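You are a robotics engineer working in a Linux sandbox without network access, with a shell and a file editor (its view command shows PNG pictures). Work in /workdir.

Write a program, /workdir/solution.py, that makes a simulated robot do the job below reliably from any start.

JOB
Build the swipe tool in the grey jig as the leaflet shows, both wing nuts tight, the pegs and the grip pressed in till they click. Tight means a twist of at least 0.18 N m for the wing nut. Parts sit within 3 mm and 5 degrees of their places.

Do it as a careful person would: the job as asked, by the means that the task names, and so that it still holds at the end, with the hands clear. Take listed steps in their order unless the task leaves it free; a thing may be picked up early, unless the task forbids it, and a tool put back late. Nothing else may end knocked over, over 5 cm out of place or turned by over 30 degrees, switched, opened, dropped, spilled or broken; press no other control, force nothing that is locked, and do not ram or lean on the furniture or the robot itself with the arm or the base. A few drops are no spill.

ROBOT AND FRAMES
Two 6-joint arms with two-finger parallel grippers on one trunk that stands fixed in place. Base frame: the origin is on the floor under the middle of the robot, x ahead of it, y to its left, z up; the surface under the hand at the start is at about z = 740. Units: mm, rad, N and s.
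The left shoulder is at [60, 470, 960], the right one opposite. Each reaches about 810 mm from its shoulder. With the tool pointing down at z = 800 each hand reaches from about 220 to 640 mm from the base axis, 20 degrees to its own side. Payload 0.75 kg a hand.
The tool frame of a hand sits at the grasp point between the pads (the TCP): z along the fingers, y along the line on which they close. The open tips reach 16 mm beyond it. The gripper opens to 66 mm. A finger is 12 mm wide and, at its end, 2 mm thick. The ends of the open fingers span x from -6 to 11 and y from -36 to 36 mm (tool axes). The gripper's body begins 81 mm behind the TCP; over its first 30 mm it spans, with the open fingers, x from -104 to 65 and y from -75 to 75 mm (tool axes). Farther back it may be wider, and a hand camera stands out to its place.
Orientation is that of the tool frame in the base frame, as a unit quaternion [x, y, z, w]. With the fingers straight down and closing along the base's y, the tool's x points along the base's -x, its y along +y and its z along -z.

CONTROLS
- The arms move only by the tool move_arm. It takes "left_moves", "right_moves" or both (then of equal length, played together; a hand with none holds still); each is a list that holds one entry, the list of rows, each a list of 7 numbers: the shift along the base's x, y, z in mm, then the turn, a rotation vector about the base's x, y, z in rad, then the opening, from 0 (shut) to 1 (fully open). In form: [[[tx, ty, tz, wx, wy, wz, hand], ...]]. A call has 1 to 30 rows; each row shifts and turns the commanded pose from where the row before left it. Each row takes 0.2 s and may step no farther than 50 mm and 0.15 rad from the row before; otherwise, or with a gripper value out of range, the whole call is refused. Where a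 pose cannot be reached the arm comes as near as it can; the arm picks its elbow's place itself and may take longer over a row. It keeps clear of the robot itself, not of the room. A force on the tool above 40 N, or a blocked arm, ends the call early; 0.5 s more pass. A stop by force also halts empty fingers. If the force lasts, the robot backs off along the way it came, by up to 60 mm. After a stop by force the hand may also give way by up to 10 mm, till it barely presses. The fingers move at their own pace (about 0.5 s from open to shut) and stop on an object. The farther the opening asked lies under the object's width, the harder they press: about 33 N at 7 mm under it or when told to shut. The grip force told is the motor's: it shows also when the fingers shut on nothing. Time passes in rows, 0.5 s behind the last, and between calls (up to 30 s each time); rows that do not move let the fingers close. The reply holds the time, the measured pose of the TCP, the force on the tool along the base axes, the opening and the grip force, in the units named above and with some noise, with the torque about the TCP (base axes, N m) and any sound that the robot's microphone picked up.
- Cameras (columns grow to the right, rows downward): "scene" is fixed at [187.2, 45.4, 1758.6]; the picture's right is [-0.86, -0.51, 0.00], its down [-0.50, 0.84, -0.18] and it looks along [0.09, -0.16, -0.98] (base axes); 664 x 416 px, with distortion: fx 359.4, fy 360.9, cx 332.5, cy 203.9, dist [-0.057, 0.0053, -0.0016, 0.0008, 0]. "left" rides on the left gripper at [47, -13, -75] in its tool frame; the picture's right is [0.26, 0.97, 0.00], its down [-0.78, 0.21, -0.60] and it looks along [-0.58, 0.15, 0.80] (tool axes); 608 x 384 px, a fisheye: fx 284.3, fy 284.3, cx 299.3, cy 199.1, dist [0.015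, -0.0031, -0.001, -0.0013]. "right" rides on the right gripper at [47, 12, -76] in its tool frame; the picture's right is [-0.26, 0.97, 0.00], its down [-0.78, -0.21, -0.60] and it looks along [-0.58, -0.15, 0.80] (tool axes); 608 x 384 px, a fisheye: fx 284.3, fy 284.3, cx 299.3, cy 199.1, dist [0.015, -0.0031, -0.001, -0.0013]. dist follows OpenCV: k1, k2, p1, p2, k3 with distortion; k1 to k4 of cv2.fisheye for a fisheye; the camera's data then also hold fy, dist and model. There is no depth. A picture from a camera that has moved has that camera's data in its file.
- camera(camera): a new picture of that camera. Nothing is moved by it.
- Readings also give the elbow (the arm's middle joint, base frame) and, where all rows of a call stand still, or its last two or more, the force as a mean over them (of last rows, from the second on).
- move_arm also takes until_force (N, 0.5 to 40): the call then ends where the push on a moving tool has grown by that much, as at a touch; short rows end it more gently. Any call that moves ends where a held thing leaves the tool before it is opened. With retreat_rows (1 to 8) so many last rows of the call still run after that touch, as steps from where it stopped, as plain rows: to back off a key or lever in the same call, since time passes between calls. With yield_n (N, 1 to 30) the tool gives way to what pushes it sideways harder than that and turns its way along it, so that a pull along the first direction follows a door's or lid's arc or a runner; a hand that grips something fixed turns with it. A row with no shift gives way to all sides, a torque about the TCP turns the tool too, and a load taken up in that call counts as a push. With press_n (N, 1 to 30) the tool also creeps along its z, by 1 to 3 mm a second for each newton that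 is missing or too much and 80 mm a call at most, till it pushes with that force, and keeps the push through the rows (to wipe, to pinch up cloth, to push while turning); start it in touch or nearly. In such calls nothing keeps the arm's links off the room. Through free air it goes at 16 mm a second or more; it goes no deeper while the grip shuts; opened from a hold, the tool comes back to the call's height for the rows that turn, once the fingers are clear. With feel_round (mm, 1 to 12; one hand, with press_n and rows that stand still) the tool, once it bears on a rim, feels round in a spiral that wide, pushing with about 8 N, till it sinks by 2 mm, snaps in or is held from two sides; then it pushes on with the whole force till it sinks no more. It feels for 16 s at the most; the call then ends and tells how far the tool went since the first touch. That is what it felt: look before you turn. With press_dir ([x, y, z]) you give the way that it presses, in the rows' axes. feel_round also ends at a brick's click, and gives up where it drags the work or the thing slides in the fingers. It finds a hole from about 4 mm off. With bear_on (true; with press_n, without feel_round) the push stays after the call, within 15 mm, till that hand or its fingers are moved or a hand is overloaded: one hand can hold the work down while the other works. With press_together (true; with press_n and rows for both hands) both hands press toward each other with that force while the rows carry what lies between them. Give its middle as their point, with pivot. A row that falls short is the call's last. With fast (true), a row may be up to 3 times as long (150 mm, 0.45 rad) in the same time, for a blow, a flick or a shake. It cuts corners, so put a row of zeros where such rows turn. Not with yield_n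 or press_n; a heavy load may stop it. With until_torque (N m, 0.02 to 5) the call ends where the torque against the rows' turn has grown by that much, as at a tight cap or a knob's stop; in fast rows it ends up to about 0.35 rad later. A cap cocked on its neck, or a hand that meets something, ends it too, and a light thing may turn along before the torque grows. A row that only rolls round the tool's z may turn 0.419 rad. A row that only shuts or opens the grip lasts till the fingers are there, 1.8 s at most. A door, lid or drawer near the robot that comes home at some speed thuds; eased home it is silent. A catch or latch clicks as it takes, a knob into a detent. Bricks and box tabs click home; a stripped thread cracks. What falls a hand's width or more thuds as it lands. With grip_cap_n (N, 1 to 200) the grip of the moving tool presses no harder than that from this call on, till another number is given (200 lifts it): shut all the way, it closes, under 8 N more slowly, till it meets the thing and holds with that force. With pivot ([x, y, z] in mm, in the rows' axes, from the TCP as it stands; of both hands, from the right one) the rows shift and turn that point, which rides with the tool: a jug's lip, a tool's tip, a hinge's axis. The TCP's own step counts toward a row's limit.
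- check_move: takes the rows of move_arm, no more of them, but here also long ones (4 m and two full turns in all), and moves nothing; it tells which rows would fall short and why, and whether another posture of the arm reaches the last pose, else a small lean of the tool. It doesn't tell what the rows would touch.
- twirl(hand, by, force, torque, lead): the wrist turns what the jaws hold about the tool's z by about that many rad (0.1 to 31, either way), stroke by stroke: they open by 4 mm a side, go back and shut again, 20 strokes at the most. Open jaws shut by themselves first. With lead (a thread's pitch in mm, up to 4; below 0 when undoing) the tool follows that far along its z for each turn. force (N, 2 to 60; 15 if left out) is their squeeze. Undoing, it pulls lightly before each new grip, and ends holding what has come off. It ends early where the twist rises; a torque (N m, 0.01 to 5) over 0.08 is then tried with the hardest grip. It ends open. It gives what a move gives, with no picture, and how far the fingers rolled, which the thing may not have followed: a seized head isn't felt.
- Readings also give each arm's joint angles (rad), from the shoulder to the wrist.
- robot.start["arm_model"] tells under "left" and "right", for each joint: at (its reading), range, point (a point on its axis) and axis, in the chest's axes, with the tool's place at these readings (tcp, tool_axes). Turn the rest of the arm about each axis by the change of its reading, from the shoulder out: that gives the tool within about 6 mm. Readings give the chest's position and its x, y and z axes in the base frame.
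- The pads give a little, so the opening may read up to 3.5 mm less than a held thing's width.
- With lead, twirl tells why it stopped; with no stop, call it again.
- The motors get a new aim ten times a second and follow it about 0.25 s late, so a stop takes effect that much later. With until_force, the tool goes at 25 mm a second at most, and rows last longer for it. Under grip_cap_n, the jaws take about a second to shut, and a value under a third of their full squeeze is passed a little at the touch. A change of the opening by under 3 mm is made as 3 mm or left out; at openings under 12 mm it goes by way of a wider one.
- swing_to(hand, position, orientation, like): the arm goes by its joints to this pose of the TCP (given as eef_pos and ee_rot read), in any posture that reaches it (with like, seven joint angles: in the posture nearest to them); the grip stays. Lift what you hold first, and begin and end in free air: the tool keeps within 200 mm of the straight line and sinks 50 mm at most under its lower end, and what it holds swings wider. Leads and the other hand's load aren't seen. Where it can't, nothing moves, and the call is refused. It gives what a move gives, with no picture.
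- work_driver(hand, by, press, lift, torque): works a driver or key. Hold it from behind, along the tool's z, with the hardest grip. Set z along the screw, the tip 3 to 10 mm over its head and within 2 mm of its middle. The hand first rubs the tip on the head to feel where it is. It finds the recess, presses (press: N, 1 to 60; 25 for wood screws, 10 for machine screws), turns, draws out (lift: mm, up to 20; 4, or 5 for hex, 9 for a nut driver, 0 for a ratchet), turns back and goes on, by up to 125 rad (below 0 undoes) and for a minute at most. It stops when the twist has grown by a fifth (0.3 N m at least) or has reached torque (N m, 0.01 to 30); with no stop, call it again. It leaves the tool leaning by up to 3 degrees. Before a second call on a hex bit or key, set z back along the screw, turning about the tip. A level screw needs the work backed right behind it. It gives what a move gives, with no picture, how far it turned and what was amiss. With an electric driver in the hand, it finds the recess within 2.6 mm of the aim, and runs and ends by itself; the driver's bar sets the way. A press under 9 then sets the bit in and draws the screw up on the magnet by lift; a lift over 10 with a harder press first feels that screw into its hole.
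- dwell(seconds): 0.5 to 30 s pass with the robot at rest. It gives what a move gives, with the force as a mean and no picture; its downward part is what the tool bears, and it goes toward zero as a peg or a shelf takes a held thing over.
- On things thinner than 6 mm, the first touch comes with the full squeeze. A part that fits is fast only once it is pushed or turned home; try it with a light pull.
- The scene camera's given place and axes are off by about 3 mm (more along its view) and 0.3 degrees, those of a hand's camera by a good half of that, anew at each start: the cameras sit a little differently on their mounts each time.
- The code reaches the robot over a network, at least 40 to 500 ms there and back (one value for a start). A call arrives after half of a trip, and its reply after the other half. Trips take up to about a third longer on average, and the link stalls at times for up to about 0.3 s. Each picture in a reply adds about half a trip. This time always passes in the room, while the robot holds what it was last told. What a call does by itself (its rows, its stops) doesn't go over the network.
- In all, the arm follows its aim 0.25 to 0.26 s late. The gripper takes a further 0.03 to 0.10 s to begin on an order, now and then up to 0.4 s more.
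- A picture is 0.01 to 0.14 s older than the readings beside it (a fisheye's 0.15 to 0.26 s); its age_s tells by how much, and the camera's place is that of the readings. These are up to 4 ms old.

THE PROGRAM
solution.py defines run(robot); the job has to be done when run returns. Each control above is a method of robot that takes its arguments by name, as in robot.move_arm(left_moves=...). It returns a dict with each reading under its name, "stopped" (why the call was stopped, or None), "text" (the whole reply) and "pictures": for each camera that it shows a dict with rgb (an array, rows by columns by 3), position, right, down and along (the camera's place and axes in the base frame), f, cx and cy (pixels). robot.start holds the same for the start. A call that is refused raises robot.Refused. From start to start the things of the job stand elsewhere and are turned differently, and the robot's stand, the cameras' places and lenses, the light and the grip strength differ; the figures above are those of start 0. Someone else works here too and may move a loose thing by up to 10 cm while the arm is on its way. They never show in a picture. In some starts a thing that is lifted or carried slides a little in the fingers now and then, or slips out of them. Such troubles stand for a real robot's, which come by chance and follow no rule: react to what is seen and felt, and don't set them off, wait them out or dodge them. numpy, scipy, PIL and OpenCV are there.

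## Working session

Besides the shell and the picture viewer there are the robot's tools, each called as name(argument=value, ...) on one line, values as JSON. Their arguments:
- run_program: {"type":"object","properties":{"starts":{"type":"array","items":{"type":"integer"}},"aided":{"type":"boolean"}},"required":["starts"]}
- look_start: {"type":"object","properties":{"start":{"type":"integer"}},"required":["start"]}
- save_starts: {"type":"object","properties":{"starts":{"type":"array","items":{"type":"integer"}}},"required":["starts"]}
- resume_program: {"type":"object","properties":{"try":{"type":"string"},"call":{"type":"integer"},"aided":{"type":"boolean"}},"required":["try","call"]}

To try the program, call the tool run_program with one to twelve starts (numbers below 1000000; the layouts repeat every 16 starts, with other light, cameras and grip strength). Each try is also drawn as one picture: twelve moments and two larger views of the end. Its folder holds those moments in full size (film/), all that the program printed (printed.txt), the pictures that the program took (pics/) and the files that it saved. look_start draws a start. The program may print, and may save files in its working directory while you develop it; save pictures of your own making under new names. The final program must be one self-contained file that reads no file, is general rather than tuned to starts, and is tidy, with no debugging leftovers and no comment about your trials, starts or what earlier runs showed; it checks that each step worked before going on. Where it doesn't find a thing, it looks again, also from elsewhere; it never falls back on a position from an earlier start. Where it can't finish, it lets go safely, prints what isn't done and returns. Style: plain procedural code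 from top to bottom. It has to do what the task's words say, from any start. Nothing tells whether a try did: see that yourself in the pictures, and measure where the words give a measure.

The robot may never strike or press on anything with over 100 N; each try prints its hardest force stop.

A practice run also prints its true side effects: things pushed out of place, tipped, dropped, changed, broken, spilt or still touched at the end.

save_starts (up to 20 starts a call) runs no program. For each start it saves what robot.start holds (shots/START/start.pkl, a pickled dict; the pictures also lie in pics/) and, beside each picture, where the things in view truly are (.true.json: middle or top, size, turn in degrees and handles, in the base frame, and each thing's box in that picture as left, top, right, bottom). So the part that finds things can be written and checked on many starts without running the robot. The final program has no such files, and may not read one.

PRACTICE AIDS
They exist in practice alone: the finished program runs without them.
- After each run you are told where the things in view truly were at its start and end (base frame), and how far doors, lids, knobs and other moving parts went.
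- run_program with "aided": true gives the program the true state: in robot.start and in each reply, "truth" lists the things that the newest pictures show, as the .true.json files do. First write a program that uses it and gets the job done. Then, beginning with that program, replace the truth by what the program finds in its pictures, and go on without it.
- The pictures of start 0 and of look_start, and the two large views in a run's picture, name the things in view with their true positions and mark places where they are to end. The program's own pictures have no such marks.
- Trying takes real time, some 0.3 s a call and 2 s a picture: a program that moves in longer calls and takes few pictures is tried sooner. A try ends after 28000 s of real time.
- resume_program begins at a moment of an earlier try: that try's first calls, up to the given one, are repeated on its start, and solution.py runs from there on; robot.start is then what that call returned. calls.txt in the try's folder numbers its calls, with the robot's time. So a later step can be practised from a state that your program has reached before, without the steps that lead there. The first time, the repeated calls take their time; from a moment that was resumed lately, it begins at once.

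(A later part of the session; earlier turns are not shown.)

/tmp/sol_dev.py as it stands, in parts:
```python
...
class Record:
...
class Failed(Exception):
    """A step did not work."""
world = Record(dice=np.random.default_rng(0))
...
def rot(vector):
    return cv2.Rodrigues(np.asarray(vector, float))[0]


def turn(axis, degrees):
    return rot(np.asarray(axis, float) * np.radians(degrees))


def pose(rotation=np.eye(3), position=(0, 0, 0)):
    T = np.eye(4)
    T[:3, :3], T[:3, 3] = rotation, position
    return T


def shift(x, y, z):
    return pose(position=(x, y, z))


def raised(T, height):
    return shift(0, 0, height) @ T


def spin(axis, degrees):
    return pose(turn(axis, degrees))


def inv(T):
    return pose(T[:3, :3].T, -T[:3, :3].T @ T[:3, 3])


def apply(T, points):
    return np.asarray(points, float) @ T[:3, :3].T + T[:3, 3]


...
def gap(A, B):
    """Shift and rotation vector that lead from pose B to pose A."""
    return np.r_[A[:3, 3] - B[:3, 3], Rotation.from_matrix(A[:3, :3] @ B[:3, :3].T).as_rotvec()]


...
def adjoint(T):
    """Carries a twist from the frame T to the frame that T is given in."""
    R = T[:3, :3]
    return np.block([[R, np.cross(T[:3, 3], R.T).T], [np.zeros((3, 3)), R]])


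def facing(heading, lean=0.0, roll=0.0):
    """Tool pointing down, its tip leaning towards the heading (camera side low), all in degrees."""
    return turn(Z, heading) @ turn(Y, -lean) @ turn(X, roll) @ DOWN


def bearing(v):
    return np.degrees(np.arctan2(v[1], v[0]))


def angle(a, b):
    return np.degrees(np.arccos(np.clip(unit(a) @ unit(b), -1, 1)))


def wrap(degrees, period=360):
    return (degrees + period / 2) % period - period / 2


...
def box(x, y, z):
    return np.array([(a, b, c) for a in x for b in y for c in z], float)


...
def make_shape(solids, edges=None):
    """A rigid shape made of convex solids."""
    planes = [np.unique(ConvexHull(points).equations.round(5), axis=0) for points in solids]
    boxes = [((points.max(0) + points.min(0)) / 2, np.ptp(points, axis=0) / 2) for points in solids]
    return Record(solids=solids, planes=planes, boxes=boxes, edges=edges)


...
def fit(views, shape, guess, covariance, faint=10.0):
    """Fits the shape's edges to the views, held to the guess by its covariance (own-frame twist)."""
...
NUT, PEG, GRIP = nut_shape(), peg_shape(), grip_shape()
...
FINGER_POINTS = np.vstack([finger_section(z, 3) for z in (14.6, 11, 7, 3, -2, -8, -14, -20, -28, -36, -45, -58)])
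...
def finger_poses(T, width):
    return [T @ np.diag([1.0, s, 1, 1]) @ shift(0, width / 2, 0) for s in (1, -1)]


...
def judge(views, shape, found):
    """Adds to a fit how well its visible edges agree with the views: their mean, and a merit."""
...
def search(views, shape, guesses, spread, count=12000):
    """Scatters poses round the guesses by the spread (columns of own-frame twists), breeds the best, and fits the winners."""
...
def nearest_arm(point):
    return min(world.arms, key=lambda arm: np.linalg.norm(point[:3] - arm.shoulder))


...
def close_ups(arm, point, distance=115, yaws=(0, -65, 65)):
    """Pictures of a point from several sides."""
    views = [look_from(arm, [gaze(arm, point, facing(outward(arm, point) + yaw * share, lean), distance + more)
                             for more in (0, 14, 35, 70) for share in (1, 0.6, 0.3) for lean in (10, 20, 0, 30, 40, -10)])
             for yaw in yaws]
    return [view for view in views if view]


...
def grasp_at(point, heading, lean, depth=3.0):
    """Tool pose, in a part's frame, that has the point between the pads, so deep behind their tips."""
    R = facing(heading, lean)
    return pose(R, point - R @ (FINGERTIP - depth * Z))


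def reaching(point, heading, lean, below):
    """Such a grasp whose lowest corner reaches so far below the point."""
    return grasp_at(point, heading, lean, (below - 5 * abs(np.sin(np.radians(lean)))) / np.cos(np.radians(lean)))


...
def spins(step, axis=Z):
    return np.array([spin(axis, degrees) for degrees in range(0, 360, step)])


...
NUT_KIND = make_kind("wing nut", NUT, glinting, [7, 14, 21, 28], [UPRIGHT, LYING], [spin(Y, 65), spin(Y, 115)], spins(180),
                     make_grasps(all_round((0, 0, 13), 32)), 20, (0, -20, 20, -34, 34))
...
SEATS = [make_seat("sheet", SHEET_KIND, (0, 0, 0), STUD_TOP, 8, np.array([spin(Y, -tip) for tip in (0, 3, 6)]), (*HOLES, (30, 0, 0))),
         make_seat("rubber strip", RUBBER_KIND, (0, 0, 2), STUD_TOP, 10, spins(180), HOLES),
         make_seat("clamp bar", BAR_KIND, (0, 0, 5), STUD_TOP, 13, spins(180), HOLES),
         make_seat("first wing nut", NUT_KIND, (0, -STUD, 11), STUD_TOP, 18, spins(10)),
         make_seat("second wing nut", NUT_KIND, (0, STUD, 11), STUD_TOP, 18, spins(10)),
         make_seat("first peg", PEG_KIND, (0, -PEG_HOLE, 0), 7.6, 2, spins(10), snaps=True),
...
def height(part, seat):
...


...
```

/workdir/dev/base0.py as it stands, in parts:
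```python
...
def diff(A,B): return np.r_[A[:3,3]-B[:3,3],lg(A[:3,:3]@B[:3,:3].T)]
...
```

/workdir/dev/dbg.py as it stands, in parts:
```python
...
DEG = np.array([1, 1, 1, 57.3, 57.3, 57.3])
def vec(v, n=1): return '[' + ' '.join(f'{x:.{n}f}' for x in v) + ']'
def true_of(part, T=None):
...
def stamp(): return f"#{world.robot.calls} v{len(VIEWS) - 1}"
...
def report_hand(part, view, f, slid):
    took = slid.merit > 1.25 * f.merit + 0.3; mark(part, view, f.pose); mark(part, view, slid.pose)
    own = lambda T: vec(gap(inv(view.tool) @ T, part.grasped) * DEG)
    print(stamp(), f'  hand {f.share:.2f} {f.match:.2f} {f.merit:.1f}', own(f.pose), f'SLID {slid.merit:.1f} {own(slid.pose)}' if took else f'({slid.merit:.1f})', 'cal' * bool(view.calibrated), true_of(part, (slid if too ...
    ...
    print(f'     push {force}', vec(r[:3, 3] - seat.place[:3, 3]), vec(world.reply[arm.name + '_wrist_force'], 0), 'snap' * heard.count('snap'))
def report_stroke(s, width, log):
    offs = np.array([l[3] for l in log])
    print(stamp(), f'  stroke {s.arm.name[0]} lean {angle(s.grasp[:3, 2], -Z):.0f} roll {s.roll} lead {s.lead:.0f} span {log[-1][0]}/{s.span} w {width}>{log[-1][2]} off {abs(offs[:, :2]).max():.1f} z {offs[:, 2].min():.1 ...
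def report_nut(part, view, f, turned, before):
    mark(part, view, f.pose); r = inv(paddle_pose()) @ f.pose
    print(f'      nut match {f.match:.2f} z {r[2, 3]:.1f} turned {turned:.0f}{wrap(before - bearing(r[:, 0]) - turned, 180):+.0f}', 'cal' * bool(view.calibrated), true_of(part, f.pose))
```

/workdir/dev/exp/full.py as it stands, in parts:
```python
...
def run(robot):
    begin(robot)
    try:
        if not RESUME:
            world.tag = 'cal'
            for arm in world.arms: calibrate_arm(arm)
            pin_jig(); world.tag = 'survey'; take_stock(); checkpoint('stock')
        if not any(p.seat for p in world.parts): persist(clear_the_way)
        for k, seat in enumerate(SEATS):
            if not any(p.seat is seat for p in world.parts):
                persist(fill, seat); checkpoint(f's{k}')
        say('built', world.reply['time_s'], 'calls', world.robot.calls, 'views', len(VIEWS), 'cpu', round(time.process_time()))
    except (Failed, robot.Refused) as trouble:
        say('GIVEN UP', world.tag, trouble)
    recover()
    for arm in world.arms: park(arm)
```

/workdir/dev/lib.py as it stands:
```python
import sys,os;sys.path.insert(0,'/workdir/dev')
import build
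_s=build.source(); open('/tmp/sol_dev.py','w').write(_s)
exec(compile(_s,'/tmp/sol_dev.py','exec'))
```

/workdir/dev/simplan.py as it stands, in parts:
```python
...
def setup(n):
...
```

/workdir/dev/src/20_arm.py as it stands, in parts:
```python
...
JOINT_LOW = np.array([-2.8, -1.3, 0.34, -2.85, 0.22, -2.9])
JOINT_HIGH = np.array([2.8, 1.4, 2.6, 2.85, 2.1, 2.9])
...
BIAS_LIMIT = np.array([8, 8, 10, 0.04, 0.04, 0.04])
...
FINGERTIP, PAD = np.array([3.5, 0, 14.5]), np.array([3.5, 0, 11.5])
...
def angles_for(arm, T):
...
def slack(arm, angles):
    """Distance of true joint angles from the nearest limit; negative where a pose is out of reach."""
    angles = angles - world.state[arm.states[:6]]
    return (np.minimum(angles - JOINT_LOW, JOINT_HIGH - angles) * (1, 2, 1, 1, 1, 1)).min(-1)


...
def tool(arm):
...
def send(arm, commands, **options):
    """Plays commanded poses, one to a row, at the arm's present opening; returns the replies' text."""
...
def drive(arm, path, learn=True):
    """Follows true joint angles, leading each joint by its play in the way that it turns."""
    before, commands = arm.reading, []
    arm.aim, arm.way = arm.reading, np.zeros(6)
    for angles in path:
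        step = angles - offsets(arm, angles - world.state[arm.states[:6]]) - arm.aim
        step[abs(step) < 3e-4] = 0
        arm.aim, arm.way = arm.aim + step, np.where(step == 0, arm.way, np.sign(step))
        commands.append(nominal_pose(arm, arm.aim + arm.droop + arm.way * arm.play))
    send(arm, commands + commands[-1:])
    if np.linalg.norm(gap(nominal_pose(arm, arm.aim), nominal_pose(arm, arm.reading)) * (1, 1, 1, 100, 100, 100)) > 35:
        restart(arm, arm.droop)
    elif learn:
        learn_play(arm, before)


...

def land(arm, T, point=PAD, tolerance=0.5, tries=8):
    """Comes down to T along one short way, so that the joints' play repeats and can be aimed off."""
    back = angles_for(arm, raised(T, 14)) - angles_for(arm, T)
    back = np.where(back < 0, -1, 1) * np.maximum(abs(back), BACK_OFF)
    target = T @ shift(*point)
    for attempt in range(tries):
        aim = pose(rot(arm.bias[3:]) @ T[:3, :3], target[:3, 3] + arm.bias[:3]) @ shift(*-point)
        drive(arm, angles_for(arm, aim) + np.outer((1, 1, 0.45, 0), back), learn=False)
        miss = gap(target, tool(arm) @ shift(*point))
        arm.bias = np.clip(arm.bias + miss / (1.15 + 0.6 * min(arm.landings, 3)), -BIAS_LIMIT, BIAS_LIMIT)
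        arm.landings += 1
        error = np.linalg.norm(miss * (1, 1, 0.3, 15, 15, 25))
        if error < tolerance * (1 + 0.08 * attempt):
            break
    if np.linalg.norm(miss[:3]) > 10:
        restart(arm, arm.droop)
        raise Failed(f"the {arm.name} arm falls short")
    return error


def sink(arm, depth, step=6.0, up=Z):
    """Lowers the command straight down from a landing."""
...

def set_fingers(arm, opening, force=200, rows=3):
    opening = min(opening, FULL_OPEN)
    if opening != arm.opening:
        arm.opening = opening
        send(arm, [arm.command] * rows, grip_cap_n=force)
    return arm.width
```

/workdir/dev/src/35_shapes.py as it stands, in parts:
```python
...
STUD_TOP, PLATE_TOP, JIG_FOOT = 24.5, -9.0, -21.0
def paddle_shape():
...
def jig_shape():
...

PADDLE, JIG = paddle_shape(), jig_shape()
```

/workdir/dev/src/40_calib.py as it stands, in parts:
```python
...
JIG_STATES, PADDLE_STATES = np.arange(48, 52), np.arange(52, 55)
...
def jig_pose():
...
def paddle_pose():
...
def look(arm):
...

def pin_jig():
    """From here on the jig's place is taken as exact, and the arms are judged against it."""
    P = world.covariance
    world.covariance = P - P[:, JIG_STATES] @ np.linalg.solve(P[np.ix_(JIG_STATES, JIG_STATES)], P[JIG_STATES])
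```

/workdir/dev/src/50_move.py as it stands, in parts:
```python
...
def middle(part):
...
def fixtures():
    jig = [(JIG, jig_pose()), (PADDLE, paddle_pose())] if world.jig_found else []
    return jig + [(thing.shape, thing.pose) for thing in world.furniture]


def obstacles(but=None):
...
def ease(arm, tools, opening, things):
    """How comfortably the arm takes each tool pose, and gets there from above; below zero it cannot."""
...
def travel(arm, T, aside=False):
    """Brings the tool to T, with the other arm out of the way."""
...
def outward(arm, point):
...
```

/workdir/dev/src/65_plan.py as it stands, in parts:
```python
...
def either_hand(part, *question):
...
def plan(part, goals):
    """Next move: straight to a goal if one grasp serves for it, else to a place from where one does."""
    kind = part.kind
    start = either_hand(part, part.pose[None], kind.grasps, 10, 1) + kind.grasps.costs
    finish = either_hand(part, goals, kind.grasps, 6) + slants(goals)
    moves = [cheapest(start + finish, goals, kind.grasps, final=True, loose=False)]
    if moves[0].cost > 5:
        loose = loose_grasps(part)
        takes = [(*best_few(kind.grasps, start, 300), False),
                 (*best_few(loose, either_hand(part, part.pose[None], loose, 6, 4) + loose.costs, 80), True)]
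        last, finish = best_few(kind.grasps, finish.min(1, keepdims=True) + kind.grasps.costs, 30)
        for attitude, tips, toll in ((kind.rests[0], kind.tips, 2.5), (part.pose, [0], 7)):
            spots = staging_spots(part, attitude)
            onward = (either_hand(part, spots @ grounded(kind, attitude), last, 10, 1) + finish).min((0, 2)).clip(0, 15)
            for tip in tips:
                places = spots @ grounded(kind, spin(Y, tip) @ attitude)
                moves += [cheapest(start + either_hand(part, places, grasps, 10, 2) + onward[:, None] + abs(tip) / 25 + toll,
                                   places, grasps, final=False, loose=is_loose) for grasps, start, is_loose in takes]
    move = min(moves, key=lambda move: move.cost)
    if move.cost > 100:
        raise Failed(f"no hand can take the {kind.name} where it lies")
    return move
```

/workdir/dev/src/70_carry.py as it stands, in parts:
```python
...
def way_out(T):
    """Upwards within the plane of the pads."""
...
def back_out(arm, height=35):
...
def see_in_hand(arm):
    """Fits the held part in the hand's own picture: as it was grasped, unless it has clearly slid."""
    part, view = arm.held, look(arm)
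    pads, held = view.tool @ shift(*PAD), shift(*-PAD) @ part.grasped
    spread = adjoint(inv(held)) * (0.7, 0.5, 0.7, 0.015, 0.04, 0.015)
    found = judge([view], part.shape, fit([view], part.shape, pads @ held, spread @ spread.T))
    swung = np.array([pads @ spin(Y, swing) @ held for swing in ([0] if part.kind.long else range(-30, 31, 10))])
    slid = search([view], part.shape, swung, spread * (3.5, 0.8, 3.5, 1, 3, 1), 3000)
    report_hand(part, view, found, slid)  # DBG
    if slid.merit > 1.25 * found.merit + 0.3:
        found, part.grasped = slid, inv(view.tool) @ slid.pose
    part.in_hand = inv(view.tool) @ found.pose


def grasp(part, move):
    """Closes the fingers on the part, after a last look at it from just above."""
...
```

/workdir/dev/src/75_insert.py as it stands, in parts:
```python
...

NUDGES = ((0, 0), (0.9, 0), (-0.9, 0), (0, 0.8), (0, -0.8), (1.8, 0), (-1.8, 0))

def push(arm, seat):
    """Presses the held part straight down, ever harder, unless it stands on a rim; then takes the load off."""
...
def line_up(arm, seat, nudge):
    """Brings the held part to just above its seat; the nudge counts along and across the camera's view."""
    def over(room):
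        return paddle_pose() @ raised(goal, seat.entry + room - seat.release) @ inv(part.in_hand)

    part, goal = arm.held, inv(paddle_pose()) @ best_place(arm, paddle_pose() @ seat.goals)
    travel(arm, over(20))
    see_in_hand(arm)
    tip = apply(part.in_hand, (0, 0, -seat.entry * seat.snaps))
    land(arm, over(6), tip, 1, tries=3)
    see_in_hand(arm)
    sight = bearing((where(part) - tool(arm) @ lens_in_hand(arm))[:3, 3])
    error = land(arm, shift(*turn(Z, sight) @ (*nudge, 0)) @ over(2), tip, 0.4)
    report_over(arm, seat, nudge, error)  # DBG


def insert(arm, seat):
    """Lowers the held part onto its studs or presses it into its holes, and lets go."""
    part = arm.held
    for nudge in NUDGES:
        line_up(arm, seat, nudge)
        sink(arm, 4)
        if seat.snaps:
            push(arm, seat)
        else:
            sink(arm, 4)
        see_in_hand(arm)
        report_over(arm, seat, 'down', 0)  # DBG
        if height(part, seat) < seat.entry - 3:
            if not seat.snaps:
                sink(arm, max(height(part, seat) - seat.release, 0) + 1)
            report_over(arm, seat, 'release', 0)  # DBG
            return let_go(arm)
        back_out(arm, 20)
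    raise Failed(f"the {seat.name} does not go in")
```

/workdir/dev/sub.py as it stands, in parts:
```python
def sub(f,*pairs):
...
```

```bash
cd /workdir/dev; python3 - <<'E'
from sub import sub
sub('src/70_carry.py',('''    pads, held = view.tool @ shift(*PAD), shift(*-PAD) @ part.grasped
    spread = adjoint(inv(held)) * (0.7, 0.5, 0.7, 0.015, 0.04, 0.015)
    found = judge([view], part.shape, fit([view], part.shape, pads @ held, spread @ spread.T))
    swung = np.array([pads @ spin(Y, swing) @ held for swing in ([0] if part.kind.long else range(-30, 31, 10))])
    slid = search([view], part.shape, swung, spread * (3.5, 0.8, 3.5, 1, 3, 1), 3000)
''','''    guess, about_pads = view.tool @ part.grasped, adjoint(inv(part.grasped) @ shift(*PAD))
    spread, wobble = about_pads * (0.7, 0.5, 0.7, 0.015, 0.04, 0.015), 0.15 if part.kind is NUT_KIND else 0.015
    found = judge([view], part.shape, fit([view], part.shape, guess, spread @ spread.T))
    swing = 0.1 if part.kind.long else 0.2
    slid = search([view], part.shape, guess[None], about_pads * (2.5, 0.4, 2.5, wobble, swing, wobble), 6000)
'''),("slid.merit > 1.25 * found.merit + 0.3","slid.merit > 1.2 * found.merit + 0.25"))
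sub('dbg.py',("slid.merit > 1.25 * f.merit + 0.3","slid.merit > 1.2 * f.merit + 0.25"))
sub('src/20_arm.py',
('''    return (np.minimum(angles - JOINT_LOW, JOINT_HIGH - angles) * (1, 2, 1, 1, 1, 1)).min(-1)''',
 '''    return np.minimum((angles - JOINT_LOW) * (1, 2, 0.45, 1, 1, 1), (JOINT_HIGH - angles) * (1, 2, 1, 1, 1, 1)).min(-1)'''),
("    elif learn:\n","    elif learn and arm.reading[2] > 0.55:\n"),
('''def land(arm, T, point=PAD, tolerance=0.5, tries=8):''','''def aimed_off(arm, T, point=PAD):
    """Joint angles to ask for, so that the tool's point gets to where it is at T."""
    return angles_for(arm, pose(rot(arm.bias[3:]) @ T[:3, :3], apply(T, point) + arm.bias[:3]) @ shift(*-point))


def land(arm, T, point=PAD, tolerance=0.5, tries=8):'''),
('''    target = T @ shift(*point)
''',''),
('''        aim = pose(rot(arm.bias[3:]) @ T[:3, :3], target[:3, 3] + arm.bias[:3]) @ shift(*-point)
        drive(arm, angles_for(arm, aim) + np.outer((1, 1, 0.45, 0), back), learn=False)
        miss = gap(target, tool(arm) @ shift(*point))
        arm.bias = np.clip(arm.bias + miss / (1.15 + 0.6 * min(arm.landings, 3)), -BIAS_LIMIT, BIAS_LIMIT)
''','''        drive(arm, aimed_off(arm, T, point) + np.outer((1, 1, 0.58, 0.32, 0.16, 0.06, 0), back), learn=False)
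        miss = gap(T @ shift(*point), tool(arm) @ shift(*point))
        arm.bias = np.clip(arm.bias + miss / (1.15 + 0.55 * min(arm.landings, 5)), -BIAS_LIMIT, BIAS_LIMIT)
'''),
("(1, 1, 0.3, 15, 15, 25)","(1, 1, 0.2, 15, 15, 25)"),("(1 + 0.08 * attempt)","(1 + 0.06 * attempt)"),
('''def set_fingers(''','''def feel_down(arm, depth):
    """Sinks by millimetres, so far or until something bears the tool; tells whether the way was free."""
    levels = [apply(tool(arm), PAD)[2]]
    while levels[0] - levels[-1] < depth:
        sink(arm, 1)
        levels.append(apply(tool(arm), PAD)[2])
        if len(levels) > 4 and levels[-4] - levels[-1] < 1:
            print('     felt', vec(-np.diff(levels)))  # DBG
            return False
    return True


def set_fingers('''))
sub('src/35_shapes.py',("PADDLE, JIG = paddle_shape(), jig_shape()","PADDLE, JIG = paddle_shape(), jig_shape()\nPLATE = make_shape([box((-170, 35), (-112, 112), (JIG_FOOT, PLATE_TOP))])"))
sub('src/50_move.py',("[(JIG, jig_pose()), (PADDLE","[(JIG, jig_pose()), (PLATE, jig_pose()), (PADDLE"))
sub('src/65_plan.py',('''    finish = either_hand(part, goals''','''    if kind is NUT_KIND and part.pose[2, 2] < 0.8:
        start += np.inf  # a lying nut rolls between the pads, so it is stood up first
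    finish = either_hand(part, goals'''))
sub('src/75_insert.py',("NUDGES = ((0, 0), (0.9, 0), (-0.9, 0), (0, 0.8), (0, -0.8), (1.8, 0), (-1.8, 0))","NUDGES = ((0, 0), (0, 0), (0.9, 0), (-0.9, 0), (0, 0.8), (0, -0.8), (1.8, 0), (-1.8, 0))"),
("@ over(2), tip, 0.4)","@ over(2.5), tip, 0.4, tries=20)"),
('''        sink(arm, 4)
        if seat.snaps:
            push(arm, seat)
        else:
            sink(arm, 4)
        see_in_hand(arm)
''','''        free = feel_down(arm, height(part, seat) - seat.entry + (1 if seat.snaps else 5))
        if seat.snaps:
            push(arm, seat)
        see_in_hand(arm)
'''),("        if height(part, seat) < seat.entry - 3:","        if (free or seat.snaps) and height(part, seat) < seat.entry - 3:"))
E
cat > src/80_nut.py <<'E'
# ---------------------------------------------------------------- tightening a wing nut

FORK, FORK_LEAD, BOSS_LEAD = 21.0, 45.0, 62.0
SEATING, SNUG, TIGHT = 0.1, 0.2, 0.42


def on_stud(seat, height, yaw=0):
    return paddle_pose() @ shift(*seat.place[:2, 3], height) @ spin(Z, yaw)


def orbit(arm, part, seat, grasps, opening, cost):
    """A full circle of tool poses round the nut, in steps of 5 degrees, and how far the arm gets from each."""
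    tools, things = on_stud(seat, seat.place[2, 3]) @ grasps, obstacles(part)
    angles, fine = angles_for(arm, tools), ease(arm, tools, opening, things) > 2.5
    onward = fine & np.roll(fine, -1) & (abs(angles - np.roll(angles, -1, 0)).max(1) < 0.3)
    spans = 5 * np.array([np.r_[np.roll(onward, -k), False].argmin() for k in range(72)])
    return Record(arm=arm, grasps=grasps, spans=spans, opening=opening, costs=cost + 150 * (0.9 - angles[:, 2]).clip(0) ** 2)


def fork_orbits(part, seat):
    """The hand rolls about its own axis, and the half-open fingers drive the wings before them."""
    found = []
    for arm in world.arms:
        heading = outward(arm, middle(part)) - bearing(paddle_pose()[:, 0])
        for lean, aside in [(0, 0)] + [(lean, aside) for lean in range(5, 36, 5) for aside in (-30, 0, 30)]:
            R = facing(heading + aside, lean)
            found.append(orbit(arm, part, seat, pose(R, 9.5 * Z - R @ (FINGERTIP[2] * Z)) @ spins(5), FORK, 2 * lean))
    return found


def boss_orbits(part, seat):
    """The fingers close on the boss and circle the stud, so that their sides bear on the wings."""
    return [orbit(arm, part, seat, spins(5)[-np.arange(72)] @ shift(0, 0, 7) @ spin(X, roll) @ grasp_at(5 * Z, 0, lean, 7.5),
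                  27 + 0.3 * abs(roll), 2 * abs(roll) + 0.5 * abs(lean))
            for arm in world.arms for lean in range(-40, 41, 10) for roll in range(-24, 25, 8)]


def plan_stroke(part, orbits, contact, wanted):
    """The cheapest stroke that turns the nut as far as wanted. The lead is the angle between the closing line and the
    wings: the fingers come down between them, and meet them when it has shrunk to the contact angle."""
    best = Record(worth=-np.inf)
    for each in orbits:
        leads = (bearing(each.grasps[:, :2, 1].T) - bearing((inv(paddle_pose()) @ part.pose)[:, 1])) % 180
        progress = np.minimum(each.spans + contact - leads, wanted)
        worth = 80 * progress / wanted - each.costs - 0.3 * abs(leads - 80) - 25 * (each.arm is not part.seen_by)
        worth[(leads < 63) | (leads > 117) | (progress < 15)] = -np.inf
        k = worth.argmax()
        if worth[k] > best.worth:
            best = Record(worth=worth[k], arm=each.arm, grasp=each.grasps[k], opening=each.opening, idle=leads[k] - contact,
                          span=progress[k] + leads[k] - contact)
    if best.worth == -np.inf:
        raise Failed("no hand can turn the wing nut any farther")
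    return best


def come_down(stroke, T):
    arm, up = stroke.arm, way_out(T)
    set_fingers(arm, stroke.opening)
    travel(arm, shift(*up * 26) @ T)
    land(arm, shift(*up * 13) @ T, tolerance=0.9, tries=5)
    sink(arm, (tool(arm) - T)[:3, 3] @ up, 5, up)


def torque_about(arm, axis):
    return np.array(world.reply[arm.name + "_torque"]) @ axis


def run_down(part, seat, stroke):
    """A stroke with loose fingers, cut short when the nut seats; returns whether it has, and the hand's turn."""
    arm, gap_left = stroke.arm, height(part, seat) - seat.place[2, 3]
    come_down(stroke, on_stud(seat, seat.place[2, 3] + max(gap_left - 2, 0)) @ stroke.grasp)
    turned, torques, seated = 0, [], False
    while turned < stroke.span and not seated:
        step = min(24 if gap_left > 1.8 else 12, stroke.span - turned)
        send(arm, [arm.command @ spin(Z, step)] * 2)
        turned += step
        torques.append(torque_about(arm, tool(arm)[:3, 2]))
        seated = torques[-1] > np.median(torques) + SEATING
    report_stroke(stroke, turned, torques, on_stud(seat, seat.place[2, 3] + max(gap_left - 2, 0)) @ stroke.grasp, 0 * Z)  # DBG
    send(arm, [arm.command @ spin(Z, -15)] * 2)
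    return seated, turned


def pull_up(part, seat, stroke):
    """A stroke that holds the boss down, cut short when the nut is tight; returns the torque, and the hand's turn."""
    def tool_after(turned):
        return on_stud(seat, height(part, seat), -turned) @ stroke.grasp

    arm, turned, torque = stroke.arm, 0, 0
    come_down(stroke, tool_after(0))
    if set_fingers(arm, 0, rows=5) < 7:
        raise Failed("the fingers have missed the wing nut")
    torques = []  # DBG
    while turned < stroke.span and torque < TIGHT and np.linalg.norm(gap(tool(arm), tool_after(turned))[:3]) < 6:
        turned = min(turned + 8, stroke.span)
        drive(arm, [aimed_off(arm, paddle_pose() @ shift(-0.7, 0, -2) @ inv(paddle_pose()) @ tool_after(turned))], learn=False)
        axis = tool(arm)[:3, 2]
        torque = (torque_about(arm, Z) - 0.1 + torque_about(arm, axis) / axis[2]) / 2
        torques.append(torque); print('       ', vec(world.reply[arm.name + '_torque'], 2), f'{torque_about(arm, axis):.2f}', vec(world.reply[arm.name + '_wrist_force'], 0), vec(gap(tool(arm), tool_after(turned)) * DEG), arm.width)  # DBG
    report_stroke(stroke, turned, torques, tool_after(turned), PAD)  # DBG
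    set_fingers(arm, max(arm.width + 11, stroke.opening))
    return torque, turned


def see_nut(part, seat, stroke, turned):
    """Finds how the nut stands after the hand has turned by so much; returns how far the nut has turned."""
    back_out(stroke.arm, 24)
    unsettle_paddle()
    view, before, turned = look(stroke.arm), bearing((inv(paddle_pose()) @ part.pose)[:, 0]), max(turned - stroke.idle, 0)
    guesses = on_stud(seat, height(part, seat) - turned / 360) @ spins(15)[:12]
    found = search([view], NUT, guesses, np.diag([0.5, 0.5, 0.5, 0.005, 0.005, 0.12]), 1500)
    yaw = bearing((inv(paddle_pose()) @ found.pose)[:, 0])
    report_nut(part, view, found, turned, before)  # DBG
    if found.match < 0.07:
        raise Failed("the wing nut is not to be seen on its stud")
    turned += wrap(before - yaw - turned, 180)
    part.pose, part.seen_by = on_stud(seat, max(height(part, seat) - turned / 360, seat.place[2, 3]), yaw), stroke.arm
    return turned


def tighten(part, seat):
    """Runs the nut down and pulls it up, stroke by stroke, until it has twice held against the torque."""
    forks, bosses, snug, torque = fork_orbits(part, seat), boss_orbits(part, seat), False, 0
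    for _ in range(50):
        if snug:
            stroke, was_tight = plan_stroke(part, bosses, BOSS_LEAD, 45), torque >= TIGHT
            torque, turned = pull_up(part, seat, stroke)
            turned, snug = see_nut(part, seat, stroke, turned), torque > SNUG
            if was_tight and torque >= TIGHT and abs(turned) < 25:
                part.fast = True
                return
        else:
            stroke = plan_stroke(part, forks, FORK_LEAD, 270)
            snug, turned = run_down(part, seat, stroke)
            see_nut(part, seat, stroke, turned)
    raise Failed("the wing nut does not get tight")
E
python3 - <<'E'
from sub import sub
sub('src/40_calib.py',('''def pin_jig():''','''def unsettle_paddle():
    """Work on the paddle may have moved it in the jig."""
    world.covariance[PADDLE_STATES, PADDLE_STATES] += np.array([0.8, 0.2, 0.002]) ** 2


def pin_jig():'''))
import re
s=open('dbg.py').read()
a=s.index('def report_stroke'); b=s.index('def report_nut')
s=s[:a]+'''def report_stroke(s, turned, torques, T, point):
    point = point if point.any() else FINGERTIP[2] * Z
    print(stamp(), f'  stroke {s.arm.name[0]} lean {angle(s.grasp[:3, 2], -Z):.0f} q2 {s.arm.reading[2]:.2f} idle {s.idle:.0f} span {turned:.0f}/{s.span:.0f} w {s.arm.width} off', vec(apply(tool(s.arm), point) - apply(T, point)), 'tq', ' '.join(f'{100 * t:.0f}' for t in torques))
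'''+s[b:]
s=s.replace("""'cal' * bool(view.calibrated), true_of(part, f.pose))
class""","""'cal' * bool(view.calibrated), true_of(part, f.pose), 'paddle', vec(world.state[PADDLE_STATES] * (1, 1, 57.3)))
class""")
open('dbg.py','w').write(s)
E
cat simplan.py
```

```text
exec(open('/workdir/dev/lib.py').read())
exec(open('/workdir/dev/exp/common.py').read())
KINDS={'swipe sheet': SHEET_KIND, 'rubber strip': RUBBER_KIND, 'clamp bar': BAR_KIND, 'wing nut': NUT_KIND, 'guide peg': PEG_KIND, 'teal grip': GRIP_KIND}
def setup(n):
    s=pickle.load(open(f'/workdir/shots/{n}/start.pkl','rb')); start_calibration()
    world.arms=[make_arm(a,i,s) for i,a in enumerate(('left','right'))]; world.jig_found=True; world.parts=[]; world.furniture=[]
    seen={}
    for c in ('scene','left','right'):
        for t in json.load(open(f'/workdir/shots/{n}/pics/000_{c}.true.json'))['things']: seen[(t['name'],tuple(t['centre']))]=t
    things=list(seen.values()); c=[t for t in things if t['name']=='swipe paddle'][0]['centre']
    world.state[JIG_STATES]=c[0]+67.5,c[1],760,0
    if not any(t['name']=='leaflet' for t in things): things.append(dict(name='leaflet',centre=[c[0]+310,c[1]+80,873],yaw=-90))
    for t in things:
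        flat=pose(turn(Z,t.get('yaw',0)+90),(*t['centre'][:2],740))
        if t['name'] in KINDS:
            T=truth_pose(t,np.eye(4))
            if t['name']=='teal grip' and t['tilt']: T=T@shift(0,0,4)@spin(X,t['tilt'])@shift(0,0,-4)
            world.parts.append(Record(name=t['name'],kind=KINDS[t['name']],shape=SHAPES()[t['name']],pose=plain(KINDS[t['name']],T),holder=None,seat=None))
        if t['name']=='leaflet': world.furniture.append(Record(shape=LEAFLET,pose=flat@shift(-96,0,0)@spin(Y,36)))
        if t['name']=='strip rest': world.furniture.append(Record(shape=REST,pose=flat))
        if t['name']=='parts block': world.furniture.append(Record(shape=BLOCK,pose=flat))

def route(part,seat):
    out=[]; p0=apply(part.pose,part.kind.middle)[:2].round().astype(int); t0=time.time()
    for k in range(4):
        try: m=plan(part,paddle_pose()@seat.goals)
        except Failed as e: out.append('FAIL'); break
        lean=lambda T: round(angle((T@m.grasp)[:3,2],-Z))
        out.append(f"{m.arm.name[0]}{'~' if m.loose else ''} c{m.cost:.1f} {lean(part.pose)}>{lean(m.place)}"+('' if m.final else f" @{vec(apply(inv(jig_pose())@m.place,part.kind.middle)[:2],0)}t{angle(m.place[:3,2],Z):.0f}"))
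        part.pose=plain(part.kind,m.place)
        if m.final: break
        if part.kind is NUT_KIND and m.place[2,2]>.8: part.pose=shift(*m.place[:2,3],apply(m.place,part.kind.points)[:,2].min())@spin(Z,bearing(m.place[:,1])-90)
    part.pose=paddle_pose()@seat.place; part.seat=seat
    return bool(len(out)>1 or 'FAIL' in out or m.cost>4)*f"  {part.kind.name[:6]} {p0} {' | '.join(out)} ({time.time()-t0:.0f}s)\n"
if __name__=='__main__':
  for n in eval(sys.argv[1]):
    setup(n); text=''
    for seat in SEATS:
        loose=[p for p in world.parts if p.kind is seat.kind and not p.seat]
        if loose: text+=route(min(loose,key=lambda p:np.linalg.norm(middle(p)-apply(paddle_pose(),seat.place[:3,3]))),seat)
    print(f'L{n}',text,end='' if text else '\n',flush=True)
```

```bash
cd /workdir/dev; cat > simnut.py <<'E'
exec(open('/workdir/dev/simplan.py').read().split("if __name__")[0])
for n in eval(sys.argv[1]):
    setup(n)
    for seat in SEATS[:5]:
        part=[p for p in world.parts if p.kind is seat.kind and not p.seat]
        if not part: part=[Record(kind=seat.kind,shape=seat.kind.shape,holder=None)]; world.parts+=part
        part=part[0]; part.pose=paddle_pose()@seat.place; part.seat=seat
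        if seat.kind is NUT_KIND:
            t0=time.time(); F,B=fork_orbits(part,seat),boss_orbits(part,seat); part.seen_by=nearest_arm(middle(part)); a=b=''
            for yaw in range(0,180,20):
                part.pose=on_stud(seat,11,yaw)
                for o,c,w in ((F,FORK_LEAD,270),(B,BOSS_LEAD,45)):
                    try:
                        s=plan_stroke(part,o,c,w); q=angles_for(s.arm,part.pose@spin(Z,-yaw)@s.grasp)
                        t=f"{s.arm.name[0]}{angle(s.grasp[:3,2],-Z):.0f}/{angle(s.grasp[:3,1],Z)-90:.0f}q{10*q[2]:.0f}:{s.span-s.idle:.0f} "
                    except Failed: t='FAIL '
                    if o is F: a+=t
                    else: b+=t
            print(n,'F',a,f'\n  B',b,f'{time.time()-t0:.0f}s')
E
python3 simnut.py "[0,1,2,3,4,5,10]"
```

```text
0 F r0/0q10:162 r0/0q10:182 r0/0q10:202 r0/0q10:222 r0/0q10:242 r0/0q10:262 r0/0q10:270 r5/-1q11:270 r0/0q10:142  
  B r0/0q10:45 r0/0q10:45 r0/0q10:45 r0/0q10:45 r0/0q10:45 r0/0q10:45 r0/0q10:45 r0/0q10:45 r0/0q10:45  1s
0 F r5/2q8:157 r5/4q8:177 r5/5q8:197 r5/5q8:217 r5/5q8:237 r5/4q8:257 r5/2q8:270 r5/2q8:270 r5/1q8:137  
  B r10/0q9:45 r10/0q8:45 r10/0q7:45 r0/0q6:45 r0/0q6:45 r0/0q6:45 r10/0q9:45 r10/0q9:45 r10/0q9:45  1s
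1 F l10/8q6:249 l10/6q6:269 l10/3q6:270 l20/-7q9:270 l10/4q6:150 l10/7q6:170 l10/9q6:190 l10/10q6:210 l10/10q6:229  
  B l8/-8q5:45 l13/-8q7:42 l21/-8q9:45 l20/0q9:45 l20/0q8:45 l20/0q8:45 l30/0q8:45 l13/8q6:45 l13/8q5:45  1s
1 F l0/0q7:244 l0/0q7:264 l0/0q7:270 l10/-3q10:270 l0/0q7:144 l0/0q7:164 l0/0q7:184 l0/0q7:204 l0/0q7:224  
  B l0/0q8:45 l0/0q8:45 l0/0q8:45 l10/0q10:45 l10/0q10:45 l10/0q9:45 l0/0q7:45 l0/0q7:45 l0/0q7:45  1s
2 F r20/15q7:173 r20/18q7:193 r20/20q7:211 r20/19q7:230 r20/16q7:249 r20/11q7:269 r20/7q7:270 r25/-10q7:270 r20/10q7:153  
  B r30/0q8:45 r40/0q7:42 r25/-16q7:42 FAIL FAIL FAIL r40/0q11:27 r40/0q11:45 r30/0q8:45  1s
2 F r30/21q6:170 r30/27q6:189 r30/29q6:208 r30/29q6:225 r30/27q6:243 r30/21q6:262 r30/10q6:270 r35/-17q5:270 r30/12q6:149  
  B r40/0q7:45 r41/-8q5:27 r38/-24q6:37 FAIL FAIL FAIL FAIL r40/0q8:22 r40/0q7:37  1s
3 F r10/6q8:162 r10/8q8:182 r10/10q8:202 r10/10q8:222 r10/9q8:241 r10/7q8:261 r10/4q8:270 r10/3q8:270 r10/3q8:142  
  B r20/0q9:45 r20/0q8:45 r20/0q7:45 r8/8q7:45 r8/8q7:45 r13/8q9:45 r13/8q9:45 r10/0q7:45 r10/0q7:45  1s
3 F l20/16q8:250 l20/11q8:270 l20/7q8:270 l25/-10q8:270 l20/10q8:153 l20/15q8:173 l20/19q8:193 l20/20q8:212 l20/19q8:231  
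  B r30/0q8:45 r30/0q7:45 l31/-8q10:42 l30/0q10:45 l30/0q9:45 l30/0q8:45 l30/0q6:45 r40/0q11:32 r30/0q9:42  1s
4 F r10/7q7:169 r10/9q7:189 r10/10q7:209 r10/10q7:228 r10/8q7:248 r10/6q7:268 r10/3q7:270 r20/-7q9:270 r10/4q7:149  
  B r20/0q8:45 r20/0q8:45 r30/0q7:45 r8/-8q6:45 r8/8q6:45 r13/8q8:45 r30/0q12:42 r20/0q10:45 r20/0q9:45  1s
4 F r20/13q6:165 r20/17q6:185 r20/20q6:204 r20/20q6:223 r20/18q6:242 r20/14q6:262 r20/8q6:270 r25/8q8:270 r35/-22q9:270  
  B r30/0q8:45 r30/0q6:45 r31/8q5:45 l43/-16q7:37 l40/0q6:32 FAIL r40/0q10:17 r40/0q11:37 r30/0q8:45  1s
5 F r0/0q10:170 r0/0q10:190 r0/0q10:210 r0/0q10:230 r0/0q10:250 r0/0q10:270 r0/0q10:270 r15/-5q13:270 r0/0q10:150  
  B r0/0q10:45 r0/0q10:45 r0/0q10:45 r0/0q10:45 r0/0q10:45 r0/0q10:45 r0/0q10:45 r0/0q10:45 r0/0q10:45  1s
5 F r5/3q8:164 r5/4q8:184 r5/5q8:204 r5/5q8:224 r5/4q8:244 r5/3q8:264 r5/2q8:270 r10/-3q9:270 r5/2q8:144  
  B r10/0q8:45 r10/0q8:45 r10/0q7:45 r0/0q6:45 r0/0q6:45 r10/0q9:42 r10/0q9:45 r10/0q9:45 r10/0q9:45  1s
10 F r30/19q8:166 r30/26q8:185 r30/29q8:203 r30/30q8:221 r25/23q6:239 r25/17q6:259 r25/10q6:270 r30/10q8:270 r30/10q8:144  
  B r40/0q8:45 r40/0q6:45 r34/16q6:42 l43/-16q9:45 l40/0q8:42 l40/0q6:45 FAIL r40/0q10:27 r40/0q9:42  1s
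10 F l20/17q8:244 l20/13q8:263 l20/7q8:270 l20/-7q7:270 l20/7q8:146 l20/13q8:167 l20/17q8:187 l20/20q8:206 l20/20q8:224  
  B FAIL l25/16q9:22 l25/-16q8:42 l40/0q12:42 l30/0q9:45 l30/0q8:45 l30/0q7:45 FAIL FAIL  1s
```

```bash
cd /workdir/dev; cp src/80_nut.py /workdir/dev/nut_boss_version.txt; cat > src/80_nut.py <<'E'
# ---------------------------------------------------------------- tightening a wing nut

FORK, FORK_LEAD = 21.0, 45.0
SNUG, TIGHT = 0.1, 0.33


def on_stud(seat, height, yaw=0):
    return paddle_pose() @ shift(*seat.place[:2, 3], height) @ spin(Z, yaw)


def orbits(part, seat):
    """For each arm and slant: tool poses all round the hand's own axis, with the half-open fingers like a fork
    astride the nut, and how far the wrist can roll on from each."""
    found, things = [], obstacles(part)
    for arm in world.arms:
        heading = outward(arm, middle(part)) - bearing(paddle_pose()[:, 0])
        for lean, aside in [(0, 0)] + [(lean, aside) for lean in range(4, 37, 4) for aside in (-30, 0, 30)]:
            R = facing(heading + aside, lean)
            grasps = pose(R, 12 * Z - R @ Z * (FINGERTIP[2] - 2.5)) @ spins(5)
            tools = paddle_pose() @ seat.place @ grasps
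            angles, fine = angles_for(arm, tools), ease(arm, tools, FORK, things) > 2.5
            onward = fine & np.roll(fine, -1) & (abs(angles - np.roll(angles, -1, 0)).max(1) < 0.3)
            found.append(Record(arm=arm, grasps=grasps, cost=2 * lean + 150 * max(0.9 - angles[0, 2], 0) ** 2,
                                spans=5 * np.array([np.r_[np.roll(onward, -k), False].argmin() for k in range(72)])))
    return found


def plan_stroke(part, options, wanted):
    """The cheapest stroke that turns the nut about as far as wanted. The lead is the angle between the closing line
    and the wings: the fingers come down between the wings, and meet them when the lead has shrunk."""
    best = Record(worth=-np.inf)
    for option in options:
        leads = (bearing(option.grasps[:, :2, 1].T) - bearing((inv(paddle_pose()) @ part.pose)[:, 1])) % 180
        progress = np.minimum(option.spans + FORK_LEAD - leads, wanted)
        worth = 80 * progress / wanted - option.cost - 0.3 * abs(leads - 85) - 25 * (option.arm is not part.seen_by)
        worth[(abs(leads - 90) > 25) | (progress < 40)] = -np.inf
        k = worth.argmax()
        if worth[k] > best.worth:
            idle = leads[k] - FORK_LEAD
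            best = Record(worth=worth[k], arm=option.arm, grasp=option.grasps[k], idle=idle, span=idle + progress[k])
    if best.worth == -np.inf:
        raise Failed("no hand can turn the wing nut any farther")
    return best


def twist(arm):
    """Torque against the wrist's roll."""
    return -np.array(world.reply[arm.name + "_torque"]) @ tool(arm)[:3, 2]


def turn_nut(part, seat, stroke, snug):
    """One stroke, cut short when the nut gets snug, or tight; returns the torque and the nut's expected turn.
    The fingers stand beside the wrist's axis, so for the last strokes they are centred where they will bear."""
    arm, left = stroke.arm, height(part, seat) - seat.place[2, 3]
    beside = turn(Z, stroke.idle + 20) @ (FINGERTIP * X) * snug
    T = on_stud(seat, seat.place[2, 3] + max(left - 2, 0)) @ stroke.grasp @ shift(*-beside)
    up = way_out(T)
    set_fingers(arm, FORK)
    travel(arm, shift(*up * 26) @ T)
    land(arm, shift(*up * 13) @ T, tolerance=0.6 if snug else 1.0, tries=8)
    sink(arm, (tool(arm) - T)[:3, 3] @ up, 5, up)
    turned, torques, torque = 0, [], 0
    while turned < stroke.span and torque < (TIGHT if snug else SNUG):
        step = min(6 if snug else 12 if left < 1.8 else 24, stroke.span - turned)
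        send(arm, [arm.command @ spin(Z, step)] * 3)
        turned += step
        torques.append(twist(arm))
        torque = torques[-1] - np.median(torques[:3] if snug else torques)
        if snug: report_load(arm, T, torques)  # DBG
    report_stroke(stroke, turned, torques, T)  # DBG
    send(arm, [arm.command @ spin(Z, -15)] * 2)
    back_out(arm, 24)
    part.seen_by = arm
    return torque, max(turned - stroke.idle, 0)


def see_nut(part, seat, turned):
    """Finds how the nut stands after a turn by about so much; returns how far it has truly turned."""
    unsettle_paddle()
    view, before = look(part.seen_by), bearing((inv(paddle_pose()) @ part.pose)[:, 0])
    guesses = on_stud(seat, height(part, seat) - turned / 360) @ spins(15)[:12]
    found = search([view], NUT, guesses, np.diag([0.5, 0.5, 0.5, 0.005, 0.005, 0.12]), 1500)
    yaw = bearing((inv(paddle_pose()) @ found.pose)[:, 0])
    report_nut(part, view, found, turned, before)  # DBG
    if found.match < 0.07:
        raise Failed("the wing nut is not to be seen on its stud")
    turned += wrap(before - yaw - turned, 180)
    part.pose = on_stud(seat, max(height(part, seat) - turned / 360, seat.place[2, 3]), yaw)
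    return turned


def tighten(part, seat):
    """Turns the nut stroke by stroke, until it has twice held against the torque."""
    options, torque = orbits(part, seat), 0
    for _ in range(40):
        was_tight, snug = torque >= TIGHT, torque >= SNUG
        torque, turned = turn_nut(part, seat, plan_stroke(part, options, 70 if snug else 270), snug)
        turned = see_nut(part, seat, turned)
        if was_tight and torque >= TIGHT and abs(turned) < 25:
            part.fast = True
            return
    raise Failed("the wing nut does not get tight")
E
python3 - <<'E'
s=open('dbg.py').read()
a=s.index('def report_stroke'); b=s.index('def report_nut')
s=s[:a]+'''def true_paddle():
    for t in getattr(world.robot, 'truth', []):
        if t['name'] == 'swipe paddle': return f"P{t['centre']} {t['yaw']} {t.get('tilt')}"
    return ''
def report_load(arm, T, torques):
    if torques[-1] - torques[0] > 0.1 and 'truth' in world.robot.start and LOOK_LOADED: world.robot.camera(camera=arm.name)
    print('       ', f'{torques[-1]:.2f}', vec(world.reply[arm.name + '_torque'], 2), vec(world.reply[arm.name + '_wrist_force'], 0), vec(gap(tool(arm), T)[:3]), arm.width, true_paddle(), [t['yaw'] for t in getattr(world.robot, 'truth', []) if t['name'] == 'wing nut'])
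LOOK_LOADED = True
def report_stroke(s, turned, torques, T):
    point = FINGERTIP[2] * Z
    print(stamp(), f'  stroke {s.arm.name[0]} lean {angle(s.grasp[:3, 2], -Z):.0f} q2 {s.arm.reading[2]:.2f} idle {s.idle:.0f} span {turned:.0f}/{s.span:.0f} w {s.arm.width} off', vec(apply(tool(s.arm), point) - apply(T, point)), 'tq', ' '.join(f'{100 * t:.0f}' for t in torques))
'''+s[b:]
s=s.replace("'paddle', vec(world.state[PADDLE_STATES] * (1, 1, 57.3)))","'paddle', vec(world.state[PADDLE_STATES] * (1, 1, 57.3)), true_paddle())")
open('dbg.py','w').write(s)
s=open('exp/full.py').read()
open('exp/touch.py','w').write(s.replace("        if not any(p.seat for","""        arm = world.arms[1]; point = apply(jig_pose(), (-100, -70, PLATE_TOP)); close_ups(arm, point, 150, (0,))
        for width in (30,):
            for heading, lean in ((0, 0), (0, 30), (0, -30), (180, 30), (0, 15), (0, 0)):
                set_fingers(arm, width)
                T = reaching(point, outward(arm, point) + heading, lean, 0)
                if ease(arm, raised(T, 3)[None], width, obstacles())[0] < 0: print('skip', heading, lean); continue
                travel(arm, raised(T, 30)); look(arm); land(arm, raised(T, 6), tolerance=1); look(arm)
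                zs = []
                for k in range(11):
                    sink(arm, 1); zs.append(min(apply(F, FINGER_POINTS[:6])[:, 2].min() for F in finger_poses(tool(arm), arm.width)) - point[2])
                print('touch', heading, lean, vec(zs)); back_out(arm)
        if not any(p.seat for""",1))
E
grep -n "tq" ../runs/029_start41/debug.txt | head -3; python3 build.py touch 029_start41 s2
```

```text
163:#721 v219   stroke r lean 13 roll 8 lead 39 span 155/155 w 12.2>12.2 off 1.3 z -1.2..0.1 tq 3 -2 1 -3 -6 -5 4 2
165:#741 v220   stroke r lean 13 roll 8 lead 41 span 155/155 w 12.2>11.9 off 4.1 z 3.1..14.7 tq 4 3 3 -0 -2 -7 1 -1
167:#759 v221   stroke r lean 13 roll 8 lead 34 span 155/155 w 11.6>11.6 off 5.3 z -4.5..0.2 tq 6 8 1 -5 -10 -1 -3 5
resume 029_start41 call 272
2041 lines
```

resume_program(try="029_start41", call=272, aided=true)

```text
start 41: the program ran to its end; ended at 2403 s after 964 calls; force stops 0; side effects: none; picture: runs/032_start41/film.png
truly, at the start (base frame, mm): swipe sheet middle [388.0, 251.0, 761.0], turned 3.0 degrees; rubber strip middle [391.0, 191.0, 761.0], turned 3.0 degrees; clamp bar middle [393.0, 138.0, 763.0], turned 3.0 degrees; wing nut middle [475.0, -157.0, 746.0], turned -177.0 degrees; wing nut middle [396.0, -367.0, 747.0], turned 82.0 degrees; guide peg middle [358.0, -301.0, 747.0], turned -68.0 degrees; guide peg middle [302.0, -217.0, 747.0], turned -67.0 degrees; teal grip middle [647.0, -258.0, 751.0], turned 5.0 degrees; strip rest middle [390.0, 201.0, 750.0], turned -87.0 degrees; swipe paddle middle [428.0, -25.0, 768.0], turned -90.0 degrees; parts block middle [437.0, -228.0, 750.0], turned -94.0 degrees; leaflet middle [655.0, 94.0, 873.0], turned -85.0 degrees
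truly, at the end (base frame, mm): swipe sheet middle [511.0, -25.0, 762.0], turned -90.0 degrees; rubber strip middle [496.0, -24.0, 764.0], turned 90.0 degrees; clamp bar middle [495.0, -24.0, 769.0], turned 90.0 degrees; wing nut middle [496.0, -60.0, 781.0], turned -122.0 degrees; wing nut middle [396.0, -367.0, 747.0], turned 82.0 degrees; guide peg middle [358.0, -301.0, 747.0], turned -68.0 degrees; guide peg middle [302.0, -217.0, 747.0], turned -67.0 degrees; teal grip middle [649.0, -256.0, 750.0], turned 17.0 degrees; teal t-shirt middle [454.0, -670.0, 770.0], its own corners (two of the hem, then the upper outer ends) [[376.0, -649.0, 742.0], [442.0, -699.0, 745.0], [441.0, -756.0, 741.0], [399.0, -581.0, 741.0]], the middle of its top edge [552.0, -695.0, 749.0], 17% lying open; strip rest middle [390.0, 201.0, 750.0], turned -87.0 degrees; parts block middle [437.0, -229.0, 750.0], turned -94.0 degrees
GIVEN UP first wing nut stopped in row 3 (right hand): the held thing left the tool
```

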